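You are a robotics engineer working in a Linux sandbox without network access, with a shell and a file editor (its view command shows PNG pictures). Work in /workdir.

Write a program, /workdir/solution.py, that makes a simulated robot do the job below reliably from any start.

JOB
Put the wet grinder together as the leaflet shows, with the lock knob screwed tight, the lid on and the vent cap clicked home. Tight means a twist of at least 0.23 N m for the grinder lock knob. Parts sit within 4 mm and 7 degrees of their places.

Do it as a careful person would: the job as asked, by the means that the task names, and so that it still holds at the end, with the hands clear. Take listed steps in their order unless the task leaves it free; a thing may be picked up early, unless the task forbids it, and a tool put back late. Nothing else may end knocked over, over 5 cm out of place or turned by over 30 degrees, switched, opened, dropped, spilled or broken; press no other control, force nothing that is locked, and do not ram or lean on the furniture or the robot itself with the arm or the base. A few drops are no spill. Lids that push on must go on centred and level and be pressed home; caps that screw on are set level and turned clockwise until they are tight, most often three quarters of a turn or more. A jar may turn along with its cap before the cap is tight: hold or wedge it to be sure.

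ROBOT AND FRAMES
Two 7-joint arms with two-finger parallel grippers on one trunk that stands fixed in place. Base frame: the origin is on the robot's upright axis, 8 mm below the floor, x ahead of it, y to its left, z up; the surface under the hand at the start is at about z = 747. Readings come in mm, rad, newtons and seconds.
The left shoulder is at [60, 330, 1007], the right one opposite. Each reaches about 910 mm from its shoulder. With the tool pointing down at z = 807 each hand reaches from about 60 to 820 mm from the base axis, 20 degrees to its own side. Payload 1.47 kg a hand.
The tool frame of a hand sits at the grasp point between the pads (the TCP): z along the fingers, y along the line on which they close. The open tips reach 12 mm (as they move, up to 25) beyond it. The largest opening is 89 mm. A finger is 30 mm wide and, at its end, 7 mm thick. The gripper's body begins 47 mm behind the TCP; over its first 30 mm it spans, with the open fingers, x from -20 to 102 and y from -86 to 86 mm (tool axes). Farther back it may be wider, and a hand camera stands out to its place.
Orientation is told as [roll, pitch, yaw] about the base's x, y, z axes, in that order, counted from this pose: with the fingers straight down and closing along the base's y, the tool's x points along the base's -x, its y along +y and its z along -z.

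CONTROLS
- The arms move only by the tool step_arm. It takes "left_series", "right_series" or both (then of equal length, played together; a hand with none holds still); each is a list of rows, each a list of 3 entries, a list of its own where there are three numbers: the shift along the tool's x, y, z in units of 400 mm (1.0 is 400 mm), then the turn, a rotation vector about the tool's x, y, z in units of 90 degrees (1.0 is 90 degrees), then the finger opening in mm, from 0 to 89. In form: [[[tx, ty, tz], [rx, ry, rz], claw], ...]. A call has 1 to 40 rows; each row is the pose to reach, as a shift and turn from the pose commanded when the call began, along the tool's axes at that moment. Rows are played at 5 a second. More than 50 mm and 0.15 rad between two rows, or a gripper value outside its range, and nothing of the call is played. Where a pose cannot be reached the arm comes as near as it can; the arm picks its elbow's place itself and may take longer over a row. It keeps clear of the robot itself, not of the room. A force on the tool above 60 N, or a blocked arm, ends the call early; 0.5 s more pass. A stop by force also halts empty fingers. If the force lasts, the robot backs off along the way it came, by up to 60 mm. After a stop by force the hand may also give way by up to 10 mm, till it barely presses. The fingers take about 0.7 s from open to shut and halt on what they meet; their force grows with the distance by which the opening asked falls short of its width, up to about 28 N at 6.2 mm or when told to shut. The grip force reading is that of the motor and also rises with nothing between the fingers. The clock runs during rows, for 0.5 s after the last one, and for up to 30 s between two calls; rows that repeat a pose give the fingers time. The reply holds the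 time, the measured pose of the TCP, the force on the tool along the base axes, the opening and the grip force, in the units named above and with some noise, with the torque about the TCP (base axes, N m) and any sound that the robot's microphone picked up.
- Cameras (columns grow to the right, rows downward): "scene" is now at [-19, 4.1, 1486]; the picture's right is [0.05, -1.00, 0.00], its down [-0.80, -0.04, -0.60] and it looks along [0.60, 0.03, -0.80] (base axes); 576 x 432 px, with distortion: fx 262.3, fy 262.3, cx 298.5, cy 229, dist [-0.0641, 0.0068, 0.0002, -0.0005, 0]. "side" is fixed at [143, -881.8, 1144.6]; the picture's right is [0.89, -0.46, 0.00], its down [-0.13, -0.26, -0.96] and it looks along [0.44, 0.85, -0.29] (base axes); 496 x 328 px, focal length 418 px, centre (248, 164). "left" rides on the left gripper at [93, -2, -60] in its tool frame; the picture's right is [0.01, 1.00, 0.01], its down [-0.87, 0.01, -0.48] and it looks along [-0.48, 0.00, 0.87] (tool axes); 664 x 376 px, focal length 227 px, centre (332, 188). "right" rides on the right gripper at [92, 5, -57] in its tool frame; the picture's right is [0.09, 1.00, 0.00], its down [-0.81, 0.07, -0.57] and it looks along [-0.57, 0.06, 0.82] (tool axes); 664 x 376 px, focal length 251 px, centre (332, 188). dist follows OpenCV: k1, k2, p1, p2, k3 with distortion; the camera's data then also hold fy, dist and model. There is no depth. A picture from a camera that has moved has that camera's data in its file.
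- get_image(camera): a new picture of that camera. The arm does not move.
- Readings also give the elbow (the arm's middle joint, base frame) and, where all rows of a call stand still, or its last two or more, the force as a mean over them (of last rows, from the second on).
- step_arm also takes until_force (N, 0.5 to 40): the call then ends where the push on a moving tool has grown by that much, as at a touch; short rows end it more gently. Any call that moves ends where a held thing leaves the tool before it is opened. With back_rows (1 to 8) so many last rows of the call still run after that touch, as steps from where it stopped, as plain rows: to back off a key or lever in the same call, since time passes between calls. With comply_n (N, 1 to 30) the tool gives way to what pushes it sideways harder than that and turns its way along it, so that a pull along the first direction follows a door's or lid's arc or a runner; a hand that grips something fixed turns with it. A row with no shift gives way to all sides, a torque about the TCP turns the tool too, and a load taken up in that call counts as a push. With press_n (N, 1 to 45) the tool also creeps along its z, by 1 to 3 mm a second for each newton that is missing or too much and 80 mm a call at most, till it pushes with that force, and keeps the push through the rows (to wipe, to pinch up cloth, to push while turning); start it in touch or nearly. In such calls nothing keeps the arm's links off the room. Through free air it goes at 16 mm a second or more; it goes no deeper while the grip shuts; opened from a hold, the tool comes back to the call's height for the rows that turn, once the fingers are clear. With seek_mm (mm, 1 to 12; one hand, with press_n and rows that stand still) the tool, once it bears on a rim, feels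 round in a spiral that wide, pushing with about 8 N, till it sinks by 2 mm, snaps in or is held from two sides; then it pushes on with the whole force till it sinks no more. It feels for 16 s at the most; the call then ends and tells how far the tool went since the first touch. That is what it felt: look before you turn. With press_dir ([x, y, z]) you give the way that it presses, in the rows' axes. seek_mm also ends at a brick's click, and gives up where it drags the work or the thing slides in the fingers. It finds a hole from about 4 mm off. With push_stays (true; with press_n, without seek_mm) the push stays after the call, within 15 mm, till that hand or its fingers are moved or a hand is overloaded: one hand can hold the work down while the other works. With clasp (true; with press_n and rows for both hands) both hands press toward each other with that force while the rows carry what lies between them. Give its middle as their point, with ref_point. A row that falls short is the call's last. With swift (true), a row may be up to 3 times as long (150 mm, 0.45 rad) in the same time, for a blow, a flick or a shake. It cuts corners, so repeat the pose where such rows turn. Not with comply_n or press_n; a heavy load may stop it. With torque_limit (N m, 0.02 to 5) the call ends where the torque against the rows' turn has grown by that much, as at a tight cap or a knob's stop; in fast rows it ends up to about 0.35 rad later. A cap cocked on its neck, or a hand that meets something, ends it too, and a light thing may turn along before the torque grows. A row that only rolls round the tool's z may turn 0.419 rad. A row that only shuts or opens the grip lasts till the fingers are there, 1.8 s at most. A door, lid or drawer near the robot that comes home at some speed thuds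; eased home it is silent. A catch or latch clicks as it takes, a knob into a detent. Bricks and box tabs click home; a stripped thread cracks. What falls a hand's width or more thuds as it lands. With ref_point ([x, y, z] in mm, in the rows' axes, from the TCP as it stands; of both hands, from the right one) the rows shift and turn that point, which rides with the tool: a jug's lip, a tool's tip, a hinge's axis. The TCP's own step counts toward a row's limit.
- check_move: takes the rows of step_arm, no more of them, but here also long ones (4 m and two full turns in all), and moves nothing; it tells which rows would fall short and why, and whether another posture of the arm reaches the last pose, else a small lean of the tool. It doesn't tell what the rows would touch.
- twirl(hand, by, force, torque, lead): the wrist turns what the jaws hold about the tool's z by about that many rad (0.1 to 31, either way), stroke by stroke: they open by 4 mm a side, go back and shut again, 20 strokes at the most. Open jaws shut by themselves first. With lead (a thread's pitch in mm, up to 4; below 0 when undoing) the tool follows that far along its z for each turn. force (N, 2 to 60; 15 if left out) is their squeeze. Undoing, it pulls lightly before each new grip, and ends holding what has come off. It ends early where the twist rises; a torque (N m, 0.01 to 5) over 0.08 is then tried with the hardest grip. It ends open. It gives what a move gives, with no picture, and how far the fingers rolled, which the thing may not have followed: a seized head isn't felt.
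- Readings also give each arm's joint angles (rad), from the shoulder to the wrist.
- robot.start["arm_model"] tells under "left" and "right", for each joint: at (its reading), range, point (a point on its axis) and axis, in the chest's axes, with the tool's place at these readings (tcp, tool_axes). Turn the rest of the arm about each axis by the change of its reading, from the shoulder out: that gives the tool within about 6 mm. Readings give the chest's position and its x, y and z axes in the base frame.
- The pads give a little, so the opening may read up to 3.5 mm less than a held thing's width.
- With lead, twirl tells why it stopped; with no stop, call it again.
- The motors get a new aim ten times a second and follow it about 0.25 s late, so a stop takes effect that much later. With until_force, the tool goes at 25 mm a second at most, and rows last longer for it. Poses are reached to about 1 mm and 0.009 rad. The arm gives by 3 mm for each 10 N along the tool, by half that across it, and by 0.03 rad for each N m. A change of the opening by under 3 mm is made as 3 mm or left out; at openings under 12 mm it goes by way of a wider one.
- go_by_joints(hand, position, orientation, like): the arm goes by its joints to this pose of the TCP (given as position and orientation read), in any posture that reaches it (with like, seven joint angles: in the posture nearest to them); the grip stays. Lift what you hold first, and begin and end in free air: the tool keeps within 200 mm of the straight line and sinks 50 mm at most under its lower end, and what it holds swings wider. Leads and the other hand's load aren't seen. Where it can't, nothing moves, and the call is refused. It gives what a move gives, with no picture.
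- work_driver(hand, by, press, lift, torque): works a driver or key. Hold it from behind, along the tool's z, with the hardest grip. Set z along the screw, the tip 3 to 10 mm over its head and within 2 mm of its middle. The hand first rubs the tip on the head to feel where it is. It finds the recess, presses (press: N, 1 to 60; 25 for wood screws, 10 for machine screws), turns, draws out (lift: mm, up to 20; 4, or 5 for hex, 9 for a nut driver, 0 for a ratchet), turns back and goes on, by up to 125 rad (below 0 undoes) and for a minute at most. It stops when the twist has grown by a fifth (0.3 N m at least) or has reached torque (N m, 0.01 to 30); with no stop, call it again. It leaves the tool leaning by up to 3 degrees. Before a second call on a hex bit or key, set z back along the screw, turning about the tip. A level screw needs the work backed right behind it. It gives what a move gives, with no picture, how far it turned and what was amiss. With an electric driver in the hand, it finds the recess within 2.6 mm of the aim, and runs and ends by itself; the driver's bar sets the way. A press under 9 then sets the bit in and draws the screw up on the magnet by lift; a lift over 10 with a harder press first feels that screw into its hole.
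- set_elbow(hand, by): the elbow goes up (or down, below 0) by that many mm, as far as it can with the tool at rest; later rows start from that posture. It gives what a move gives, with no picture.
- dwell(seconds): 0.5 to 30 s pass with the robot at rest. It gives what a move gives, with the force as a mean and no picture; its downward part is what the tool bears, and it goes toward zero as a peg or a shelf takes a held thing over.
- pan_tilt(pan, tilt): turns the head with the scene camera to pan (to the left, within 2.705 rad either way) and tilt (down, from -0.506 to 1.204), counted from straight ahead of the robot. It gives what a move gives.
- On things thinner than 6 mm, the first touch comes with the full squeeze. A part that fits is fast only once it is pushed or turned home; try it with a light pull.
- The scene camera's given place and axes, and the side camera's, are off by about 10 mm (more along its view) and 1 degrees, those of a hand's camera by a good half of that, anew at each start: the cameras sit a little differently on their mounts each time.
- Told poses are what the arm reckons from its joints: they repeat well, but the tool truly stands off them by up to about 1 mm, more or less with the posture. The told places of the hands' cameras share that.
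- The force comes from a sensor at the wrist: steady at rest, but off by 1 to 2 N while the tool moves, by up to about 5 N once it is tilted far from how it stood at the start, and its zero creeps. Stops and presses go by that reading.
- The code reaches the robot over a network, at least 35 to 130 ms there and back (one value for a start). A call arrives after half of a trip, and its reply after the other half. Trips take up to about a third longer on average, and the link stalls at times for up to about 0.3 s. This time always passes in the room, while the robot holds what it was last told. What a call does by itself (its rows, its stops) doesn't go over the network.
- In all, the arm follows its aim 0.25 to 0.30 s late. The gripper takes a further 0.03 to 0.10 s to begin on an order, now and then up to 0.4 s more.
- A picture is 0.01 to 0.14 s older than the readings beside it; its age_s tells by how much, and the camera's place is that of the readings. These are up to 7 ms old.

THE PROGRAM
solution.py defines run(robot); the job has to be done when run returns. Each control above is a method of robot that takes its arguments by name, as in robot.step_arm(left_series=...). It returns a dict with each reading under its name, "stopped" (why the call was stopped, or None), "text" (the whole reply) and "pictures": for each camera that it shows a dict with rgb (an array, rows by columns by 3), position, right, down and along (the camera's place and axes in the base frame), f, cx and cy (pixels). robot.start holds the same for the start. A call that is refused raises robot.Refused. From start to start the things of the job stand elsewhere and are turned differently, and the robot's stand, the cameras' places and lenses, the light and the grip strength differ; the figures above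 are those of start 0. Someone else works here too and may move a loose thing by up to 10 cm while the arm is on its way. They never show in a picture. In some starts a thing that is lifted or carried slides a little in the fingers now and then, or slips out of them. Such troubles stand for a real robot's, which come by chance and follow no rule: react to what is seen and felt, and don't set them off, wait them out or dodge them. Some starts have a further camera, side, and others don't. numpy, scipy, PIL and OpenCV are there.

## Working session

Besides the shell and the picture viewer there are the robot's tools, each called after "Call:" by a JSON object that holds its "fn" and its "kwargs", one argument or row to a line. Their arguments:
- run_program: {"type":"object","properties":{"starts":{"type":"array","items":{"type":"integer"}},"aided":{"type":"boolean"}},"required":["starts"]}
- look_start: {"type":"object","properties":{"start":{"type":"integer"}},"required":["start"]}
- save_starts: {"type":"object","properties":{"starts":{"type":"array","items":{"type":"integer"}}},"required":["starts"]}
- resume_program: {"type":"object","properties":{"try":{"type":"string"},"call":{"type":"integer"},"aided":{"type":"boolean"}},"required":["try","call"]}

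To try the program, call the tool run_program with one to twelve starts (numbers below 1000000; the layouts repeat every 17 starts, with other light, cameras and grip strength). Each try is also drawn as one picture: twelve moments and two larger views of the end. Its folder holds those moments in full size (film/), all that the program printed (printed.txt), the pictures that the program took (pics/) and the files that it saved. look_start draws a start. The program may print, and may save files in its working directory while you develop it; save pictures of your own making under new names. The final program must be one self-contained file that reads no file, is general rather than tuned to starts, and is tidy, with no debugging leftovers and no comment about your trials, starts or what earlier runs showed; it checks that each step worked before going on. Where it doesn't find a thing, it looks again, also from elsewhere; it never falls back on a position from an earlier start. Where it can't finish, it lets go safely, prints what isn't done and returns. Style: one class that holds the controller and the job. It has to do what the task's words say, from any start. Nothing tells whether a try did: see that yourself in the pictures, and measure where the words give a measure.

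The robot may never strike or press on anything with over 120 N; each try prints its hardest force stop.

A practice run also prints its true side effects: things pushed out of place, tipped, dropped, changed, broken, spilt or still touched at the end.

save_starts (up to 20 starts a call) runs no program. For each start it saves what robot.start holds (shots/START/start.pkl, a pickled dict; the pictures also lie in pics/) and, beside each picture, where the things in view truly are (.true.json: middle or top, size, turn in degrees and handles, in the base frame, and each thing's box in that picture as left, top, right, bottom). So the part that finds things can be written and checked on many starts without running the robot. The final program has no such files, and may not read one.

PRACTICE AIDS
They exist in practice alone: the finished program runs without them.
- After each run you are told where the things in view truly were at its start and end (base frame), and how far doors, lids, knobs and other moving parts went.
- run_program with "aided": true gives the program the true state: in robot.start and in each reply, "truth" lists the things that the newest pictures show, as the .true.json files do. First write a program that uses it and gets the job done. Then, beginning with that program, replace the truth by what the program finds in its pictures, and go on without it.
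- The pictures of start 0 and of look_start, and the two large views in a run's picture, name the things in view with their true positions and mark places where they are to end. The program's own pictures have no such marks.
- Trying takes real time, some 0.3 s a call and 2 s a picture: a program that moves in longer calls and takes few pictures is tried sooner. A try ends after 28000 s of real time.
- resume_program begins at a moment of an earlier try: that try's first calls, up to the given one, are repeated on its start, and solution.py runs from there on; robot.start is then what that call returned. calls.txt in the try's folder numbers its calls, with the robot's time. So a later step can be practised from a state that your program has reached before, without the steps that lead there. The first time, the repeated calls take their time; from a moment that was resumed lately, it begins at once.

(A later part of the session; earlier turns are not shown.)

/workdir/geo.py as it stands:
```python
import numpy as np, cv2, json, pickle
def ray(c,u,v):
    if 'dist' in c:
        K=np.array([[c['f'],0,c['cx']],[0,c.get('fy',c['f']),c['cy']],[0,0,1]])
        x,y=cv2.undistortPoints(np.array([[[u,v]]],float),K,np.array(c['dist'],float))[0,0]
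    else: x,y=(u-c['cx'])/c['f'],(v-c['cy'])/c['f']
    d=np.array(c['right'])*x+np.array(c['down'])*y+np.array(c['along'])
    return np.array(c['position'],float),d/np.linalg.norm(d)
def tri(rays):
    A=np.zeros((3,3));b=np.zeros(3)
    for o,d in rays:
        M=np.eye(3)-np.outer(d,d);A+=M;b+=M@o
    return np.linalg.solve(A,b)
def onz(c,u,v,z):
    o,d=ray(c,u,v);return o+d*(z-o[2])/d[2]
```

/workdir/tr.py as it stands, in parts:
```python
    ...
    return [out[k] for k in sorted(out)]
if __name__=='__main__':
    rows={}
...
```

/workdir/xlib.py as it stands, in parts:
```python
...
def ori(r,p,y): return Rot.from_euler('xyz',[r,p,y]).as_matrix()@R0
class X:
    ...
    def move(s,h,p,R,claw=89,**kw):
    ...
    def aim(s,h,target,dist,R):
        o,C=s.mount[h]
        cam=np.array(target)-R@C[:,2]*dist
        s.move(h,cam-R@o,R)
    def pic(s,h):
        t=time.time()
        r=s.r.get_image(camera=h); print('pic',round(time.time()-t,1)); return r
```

```bash
cd /workdir && ls -R runs/002_start0 | head -60; head -30 runs/002_start0/printed.txt; cat runs/002_start0/calls.txt | cut -c1-200 | head -5
```

```text
runs/002_start0:
calls.txt
film
film.png
pics
printed.txt
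solution.py

runs/002_start0/film:
00_0s.png
01_5s.png
02_5s.png
03_11s.png
04_16s.png
05_16s.png
06_22s.png
07_22s.png
08_28s.png
09_28s.png
10_28s.png
11_28s.png

runs/002_start0/pics:
000_left.json
000_left.png
000_right.json
000_right.png
000_scene.json
000_scene.png
000_side.json
000_side.png
007_left.json
007_left.png
009_left.json
009_left.png
011_left.json
011_left.png
013_left.json
013_left.png
016_left.json
016_left.png
018_left.json
018_left.png
020_left.json
020_left.png
024_left.json
024_left.png
028_scene.json
028_scene.png
move right [ 400 -400 1080] err [-0.4 -0.1  0. ] [ 0.     0.    -0.002] None [] 1.5 [1.199, -0.93, -0.85, 2.089, -0.656, 1.735, -2.663]
time_s: 2.1
left_position: [371.4, 124.6, 1116.1]
left_orientation: [0.0, 0.0, 0.0]
left_ft_force: [0.2, 0.0, 0.1]
left_torque: [0.0, 0.03, 0.01]
left_opening: 88.9
left_gripper_force: 0.1
left_joint angles: [0.859, -0.353, -0.218, 1.957, -0.075, 1.529, -2.485]
left_elbow: [34.1, 376.8, 1300.1]
right_position: [399.6, -400.1, 1080.0]
right_orientation: [0.0, 0.0, -0.002]
right_ft_force: [0.1, 0.2, -0.2]
right_torque: [-0.03, 0.01, 0.0]
right_opening: 88.9
right_gripper_force: 0.0
right_joint angles: [1.199, -0.93, -0.85, 2.089, -0.656, 1.735, -2.663]
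right_elbow: [19.0, -544.1, 1210.1]
right joints allow a turn about the tool's z of: [6.283, -1.047]
chest position: [0.1, 0.0, 1007.0]
chest axes: [[1.0, -0.0001, 0.0], [0.0001, 1.0, 0.0], [0.0, 0.0, 1.0]]
head pan, tilt: [0.049, 0.927]
dict_keys(['stopped', 'text', 'time_s', 'left_position', 'left_orientation', 'left_ft_force', 'left_torque', 'left_opening', 'left_gripper_force', 'left_joint angles', 'left_elbow', 'right_position', 'right_orientation', 'right_ft_force', 'right_torque', 'right_opening', 'right_gripper_force', 'right_joint angles', 'right_elbow', "right joints allow a turn about the tool's z of", 'chest position', 'chest axes', 'head pan, tilt', 'truth', 'pictures'])
move left [ 450  200 1100] err [ 0.3  0.5 -0.6] [ 0.002  0.    -0.   ] None [] 2.0 [0.548, -0.227, -0.195, 1.895, -0.045, 1.47, -1.182]
move left [ 450  200 1100] err [-0.4 -0.3  0.2] [0.    0.002 0.   ] None [] 2.0 [0.382, -0.222, -0.052, 1.894, -0.01, 1.471, 0.291]
move left [ 740  -20 1060] err [-0.1 -0.4  1.3] [-0.003  0.002 -0.001] None [] 1.9 [0.579, 0.513, -0.009, 1.539, -1.981, 0.616, 2.178]
pic 0.5
taken
dict_keys(['stopped', 'text', 'taken', 'truth', 'pictures'])
1 2.1 s step_arm
2 5.3 s step_arm
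3 8.3 s step_arm
4 11.3 s step_arm
5 11.4 s get_image
```

```bash
cd /workdir && cat > mont.py <<'E'
import sys,cv2,numpy as np,glob,os
def mont(ims,cols,out,labels=None):
    h=max(i.shape[0] for i in ims);w=max(i.shape[1] for i in ims)
    rows=(len(ims)+cols-1)//cols
    M=np.zeros((rows*h,cols*w,3),np.uint8)
    for k,i in enumerate(ims):
        r,c=divmod(k,cols);M[r*h:r*h+i.shape[0],c*w:c*w+i.shape[1]]=i if i.ndim==3 else i[...,None]
        if labels: cv2.putText(M,str(labels[k]),(c*w+3,r*h+14),0,.5,(0,255,255),1)
    cv2.imwrite(out,M)
if __name__=='__main__':
    # out cols scale crop(x0,y0,x1,y1 or -) files
    out,cols,sc,crop=sys.argv[1:5];fs=sys.argv[5:]
    ims=[]
    for f in fs:
        i=cv2.imread(f)
        if crop!='-':
            a,b,c,d=map(int,crop.split(','));i=i[b:d,a:c]
        ims.append(cv2.resize(i,None,fx=float(sc),fy=float(sc),interpolation=cv2.INTER_CUBIC if float(sc)>=1 else cv2.INTER_AREA))
    mont(ims,int(cols),out,[os.path.basename(f)[:-4] for f in fs])
E
P=runs/002_start0/pics; python3 mont.py v/a.png 2 1.5 - $P/007_left.png $P/009_left.png $P/011_left.png $P/013_left.png $P/018_left.png $P/020_left.png
```

```text
(no output)
```

View /workdir/v/a.png

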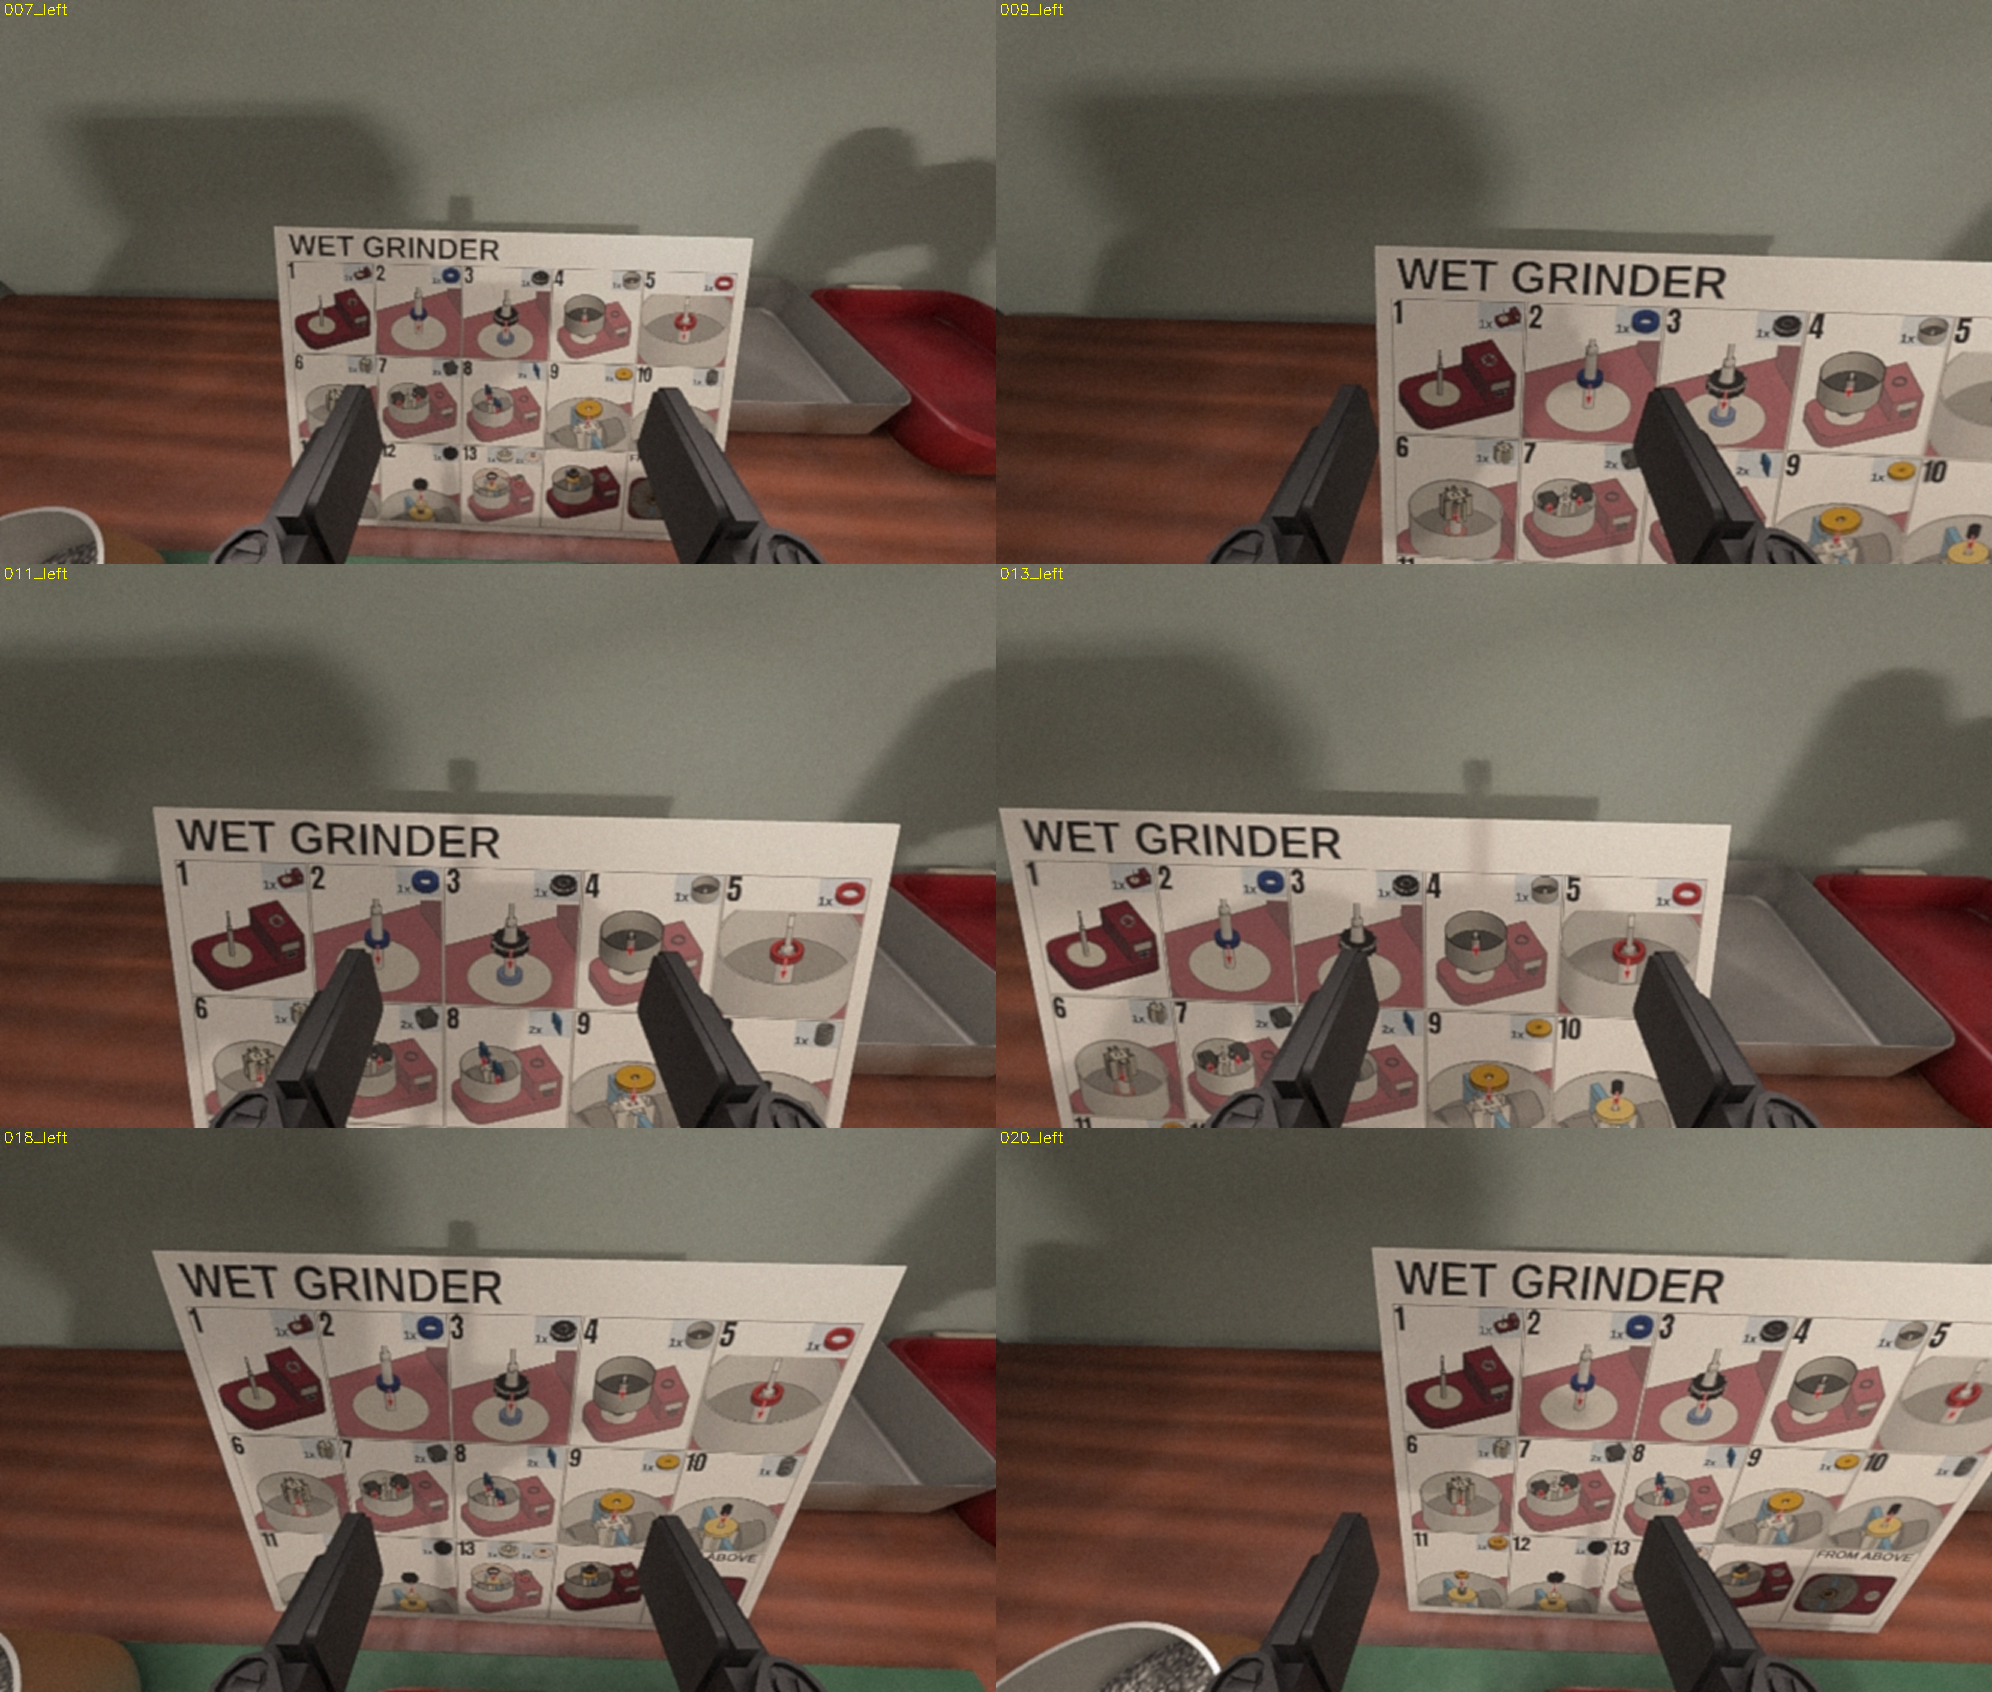

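```bash
cd /workdir && python3 - <<'E'
s=open('xlib.py').read()
s+='''
def run(robot):
    x=X(robot)
    x.move('left',[300,500,1100],ori(0,0,0))
    h='right'
    def look(p,d,R,up=True):
        x.aim(h,p,d,R); x.pic(h)
    look([505,-122,800],170,ori(0,0,0))
    look([505,-122,800],170,ori(0,.5,0))
    look([505,-55,800],170,ori(0,0,-1.57))
    look([501,16,800],170,ori(0,0,-1.57))
    look([501,16,800],170,ori(0,0,-.7))
    look([501,16,800],170,ori(0,0,0))
    look([501,16,800],165,ori(0,.6,0))
    look([529,211,800],165,ori(0,.6,0))
    look([529,211,800],150,ori(0,0,0))
    look([377,147,770],150,ori(0,0,0))
    look([368,-166,765],140,ori(0,0,0))
    look([437,-273,765],140,ori(0,0,0))
    look([470,-336,765],140,ori(0,0,0))
    look([535,-434,755],140,ori(0,0,0))
    x.move(h,[535,-434,900],ori(0,0,0))
    look([663,-310,780],190,ori(0,0,0))
    x.move(h,[600,-310,1040],ori(0,0,0))
    look([660,0,900],250,ori(0,0,0))
    x.move(h,[600,0,1000],ori(0,0,0))
    x.move(h,[620,0,900],ori(0,-.8,0)); x.pic(h)
    x.move(h,[630,0,970],ori(0,-.8,0)); x.pic(h)
    x.move(h,[600,0,1040],ori(0,0,0))
    x.move(h,[400,-400,1040],ori(0,0,0))
    h='left'
    look([698,341,830],200,ori(0,0,0))
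    x.move(h,[770,341,900],ori(0,0,0)); x.pic(h)
    x.move(h,[533,343,900],ori(0,0,0))
    look([533,343,765],140,ori(0,0,0))
    look([440,281,765],140,ori(0,0,0))
    x.move('left',[300,500,1100],ori(0,0,0))
    h='right'
    x.move(h,[450,-200,1100],ori(0,0,-1.6))
    x.move(h,[450,-200,1100],ori(0,0,-3.1))
    H=Rot.from_euler('y',-.75).as_matrix()@ori(0,0,np.pi)
    x.move(h,[800,-100,1050],H)
    x.move(h,[830,-100,930],H); x.pic(h)
    x.move(h,[830,-20,950],H); x.pic(h)
    x.move(h,[800,-100,1050],H)
'''
open('solution.py','w').write(s)
E
```

```text
(no output)
```

Call:
{"fn": "run_program", "kwargs": {
  "starts": [0],
  "aided": true
}}

```text
start 0: the program ran to its end; ended at 71 s after 60 calls; force stops 0; side effects: none; picture: runs/003_start0/film.png
truly, at the start (base frame, mm): blue shaft seal middle [533.0, 343.0, 764.0], turned 130.0 degrees; black drive coupling middle [377.0, 147.0, 764.0], turned -71.0 degrees; steel grinder drum middle [698.0, 341.0, 805.0], turned 119.0 degrees; red thrust bush middle [440.0, 281.0, 764.0], turned 101.0 degrees; white stone holder middle [529.0, 211.0, 786.0], turned 165.0 degrees; roller stone middle [503.0, 106.0, 790.0], turned -1.0 degrees; blue batter wiper middle [508.0, -55.0, 790.0], turned -178.0 degrees; roller stone middle [501.0, 16.0, 790.0], turned 179.0 degrees; blue batter wiper middle [505.0, -122.0, 791.0], turned 179.0 degrees; yellow keeper disc middle [422.0, -343.0, 764.0], turned -62.0 degrees; pressure spring middle [470.0, -336.0, 769.0], turned -67.0 degrees; brass spring collar middle [535.0, -434.0, 753.0], turned -107.0 degrees; clear grinder lid middle [663.0, -310.0, 780.0], turned 108.0 degrees; grinder lock knob middle [368.0, -166.0, 761.0], turned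 -19.0 degrees; white vent cap middle [437.0, -273.0, 766.0], turned 66.0 degrees; wet grinder base middle [659.0, -41.0, 868.0], turned -91.0 degrees
truly, at the end (base frame, mm): blue shaft seal middle [533.0, 343.0, 764.0], turned 130.0 degrees; black drive coupling middle [377.0, 147.0, 764.0], turned -71.0 degrees; steel grinder drum middle [698.0, 341.0, 805.0], turned 119.0 degrees; red thrust bush middle [440.0, 281.0, 764.0], turned 101.0 degrees; white stone holder middle [529.0, 211.0, 786.0], turned 165.0 degrees; roller stone middle [503.0, 106.0, 790.0], turned -1.0 degrees; blue batter wiper middle [508.0, -55.0, 790.0], turned -178.0 degrees; roller stone middle [501.0, 16.0, 790.0], turned 179.0 degrees; blue batter wiper middle [505.0, -122.0, 791.0], turned 179.0 degrees; yellow keeper disc middle [422.0, -343.0, 764.0], turned -62.0 degrees; pressure spring middle [470.0, -336.0, 769.0], turned -67.0 degrees; brass spring collar middle [535.0, -434.0, 753.0], turned -107.0 degrees; clear grinder lid middle [663.0, -310.0, 780.0], turned 108.0 degrees; grinder lock knob middle [368.0, -166.0, 761.0], turned -19.0 degrees; white vent cap middle [437.0, -273.0, 766.0], turned 66.0 degrees; wet grinder leaflet middle [896.0, -23.0, 880.0], turned -92.0 degrees
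5]
move right [ 610.  -20. 1047.] err [  1.3 -12.3  -2.1] [ 0.    -0.002  0.   ] None [] 1.7 [3.051, -1.025, -1.595, 0.937, -1.105, 1.864, -2.232]
pic 0.4
move right [ 600    0 1000] err [-1.6  2.1  0. ] [ 0.    -0.002  0.   ] None [] 1.2 [3.046, -1.077, -1.607, 1.063, -1.117, 1.773, -2.136]
move right [620   0 900] err [-0.4 -0.6 -0.6] [-0.003  0.004  0.002] None [] 1.3 [2.717, -0.965, -1.782, 1.927, -1.904, 1.152, -1.459]
pic 0.4
move right [630   0 970] err [ 0.4 -0.4  1.3] [-0.003  0.004  0.   ] None [] 0.7 [2.684, -0.913, -1.669, 1.85, -1.775, 1.194, -1.595]
pic 0.3
move right [ 600    0 1040] err [ 1.   0.8 -5.5] [ 0.004 -0.054  0.002] None [] 1.2 [3.056, -1.009, -1.621, 1.033, -1.1, 1.775, -2.157]
move right [ 400 -400 1040] err [-2.   0.5  1. ] [-0.002  0.    -0.005] None [] 1.8 [1.548, -1.367, -0.85, 2.15, -0.953, 2.016, -2.36]
move left [694. 344. 945.] err [-0.3  0.5  0.3] [0. 0. 0.] None [] 1.7 [2.429, -0.997, -1.841, 1.218, -0.942, 1.548, -2.724]
pic 0.5
move left [770 341 900] err [-0.5  0.   0.6] [-0.004 -0.003 -0.002] None [] 1.1 [2.964, -1.241, -2.232, 0.401, -0.843, 1.637, -3.009]
pic 0.4
move left [533 343 900] err [ 0.4 -1.   0. ] [0.005 0.    0.002] None [] 1.3 [1.792, -0.927, -1.51, 2.058, -0.969, 1.333, -2.485]
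move left [558. 346. 828.] err [ 0.2  0.2 -0.3] [0.004 0.003 0.002] None [] 0.7 [1.925, -0.998, -1.719, 2.019, -1.089, 1.222, -2.468]
pic 0.5
move left [465. 284. 828.] err [-0.5 -0.   0.2] [-0.004  0.002  0.002] None [] 0.8 [1.756, -0.946, -1.546, 2.363, -1.084, 1.154, -2.26]
pic 0.4
move left [ 300  500 1100] err [ 0.2  1.1 -0.6] [-0.    -0.007 -0.007] None [] 1.5 [0.956, -1.21, -0.698, 2.124, -0.728, 2.0, -2.841]
move right [ 450 -200 1100] err [ 0.  -0.5  0.8] [-0.002  0.004 -0.004] None [] 1.8 [1.751, -0.611, -1.03, 1.857, -0.515, 1.627, -0.754]
move right [ 450 -200 1100] err [-0.2 -0.2 -0.6] [ 0.005 -0.005  0.007] None [] 1.8 [1.395, -0.396, -0.862, 1.894, -0.295, 1.508, 0.541]
move right [ 800 -100 1050] err [ 0.4 -0.6 -0.8] [-0.001  0.003 -0.003] None [] 1.5 [0.892, 0.761, -0.834, 1.276, 0.457, 0.592, 0.136]
move right [ 830 -100  930] err [ 0.1 -0.6  0.3] [-0.001  0.    -0.003] None [] 1.1 [0.791, 0.969, -0.721, 1.243, 0.56, 0.407, 0.099]
pic 0.4
move right [830 -20 950] err [-0.2  0.5  0.4] [-0.001 -0.001  0.005] None [] 0.9 [0.817, 1.089, -0.782, 0.963, 0.485, 0.586, 0.307]
pic 0.4
move right [ 800 -100 1050] err [ 0.3 -1.4  1.3] [ 0.002 -0.002 -0.005] None [] 0.9 [0.909, 0.768, -0.864, 1.281, 0.492, 0.592, 0.119]
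```

```bash
cd /workdir && P=runs/003_start0/pics; F=($(ls $P/*.png | grep -v 000_)); echo ${F[@]##*/}; python3 mont.py v/a.png 3 2.5 202,78,462,298 ${F[@]:0:9};  python3 mont.py v/b.png 3 2.5 202,78,462,298 ${F[@]:9:5} ${F[@]:18:4}; python3 mont.py v/c.png 2 1.5 - ${F[@]:16:2} ${F[@]:22:2}
```

```text
003_right.png 006_right.png 008_right.png 010_right.png 013_right.png 015_right.png 017_right.png 019_right.png 022_right.png 024_right.png 026_right.png 029_right.png 031_right.png 033_right.png 037_right.png 040_right.png 044_right.png 046_right.png 052_left.png 054_left.png 058_left.png 060_left.png 068_right.png 070_right.png
```

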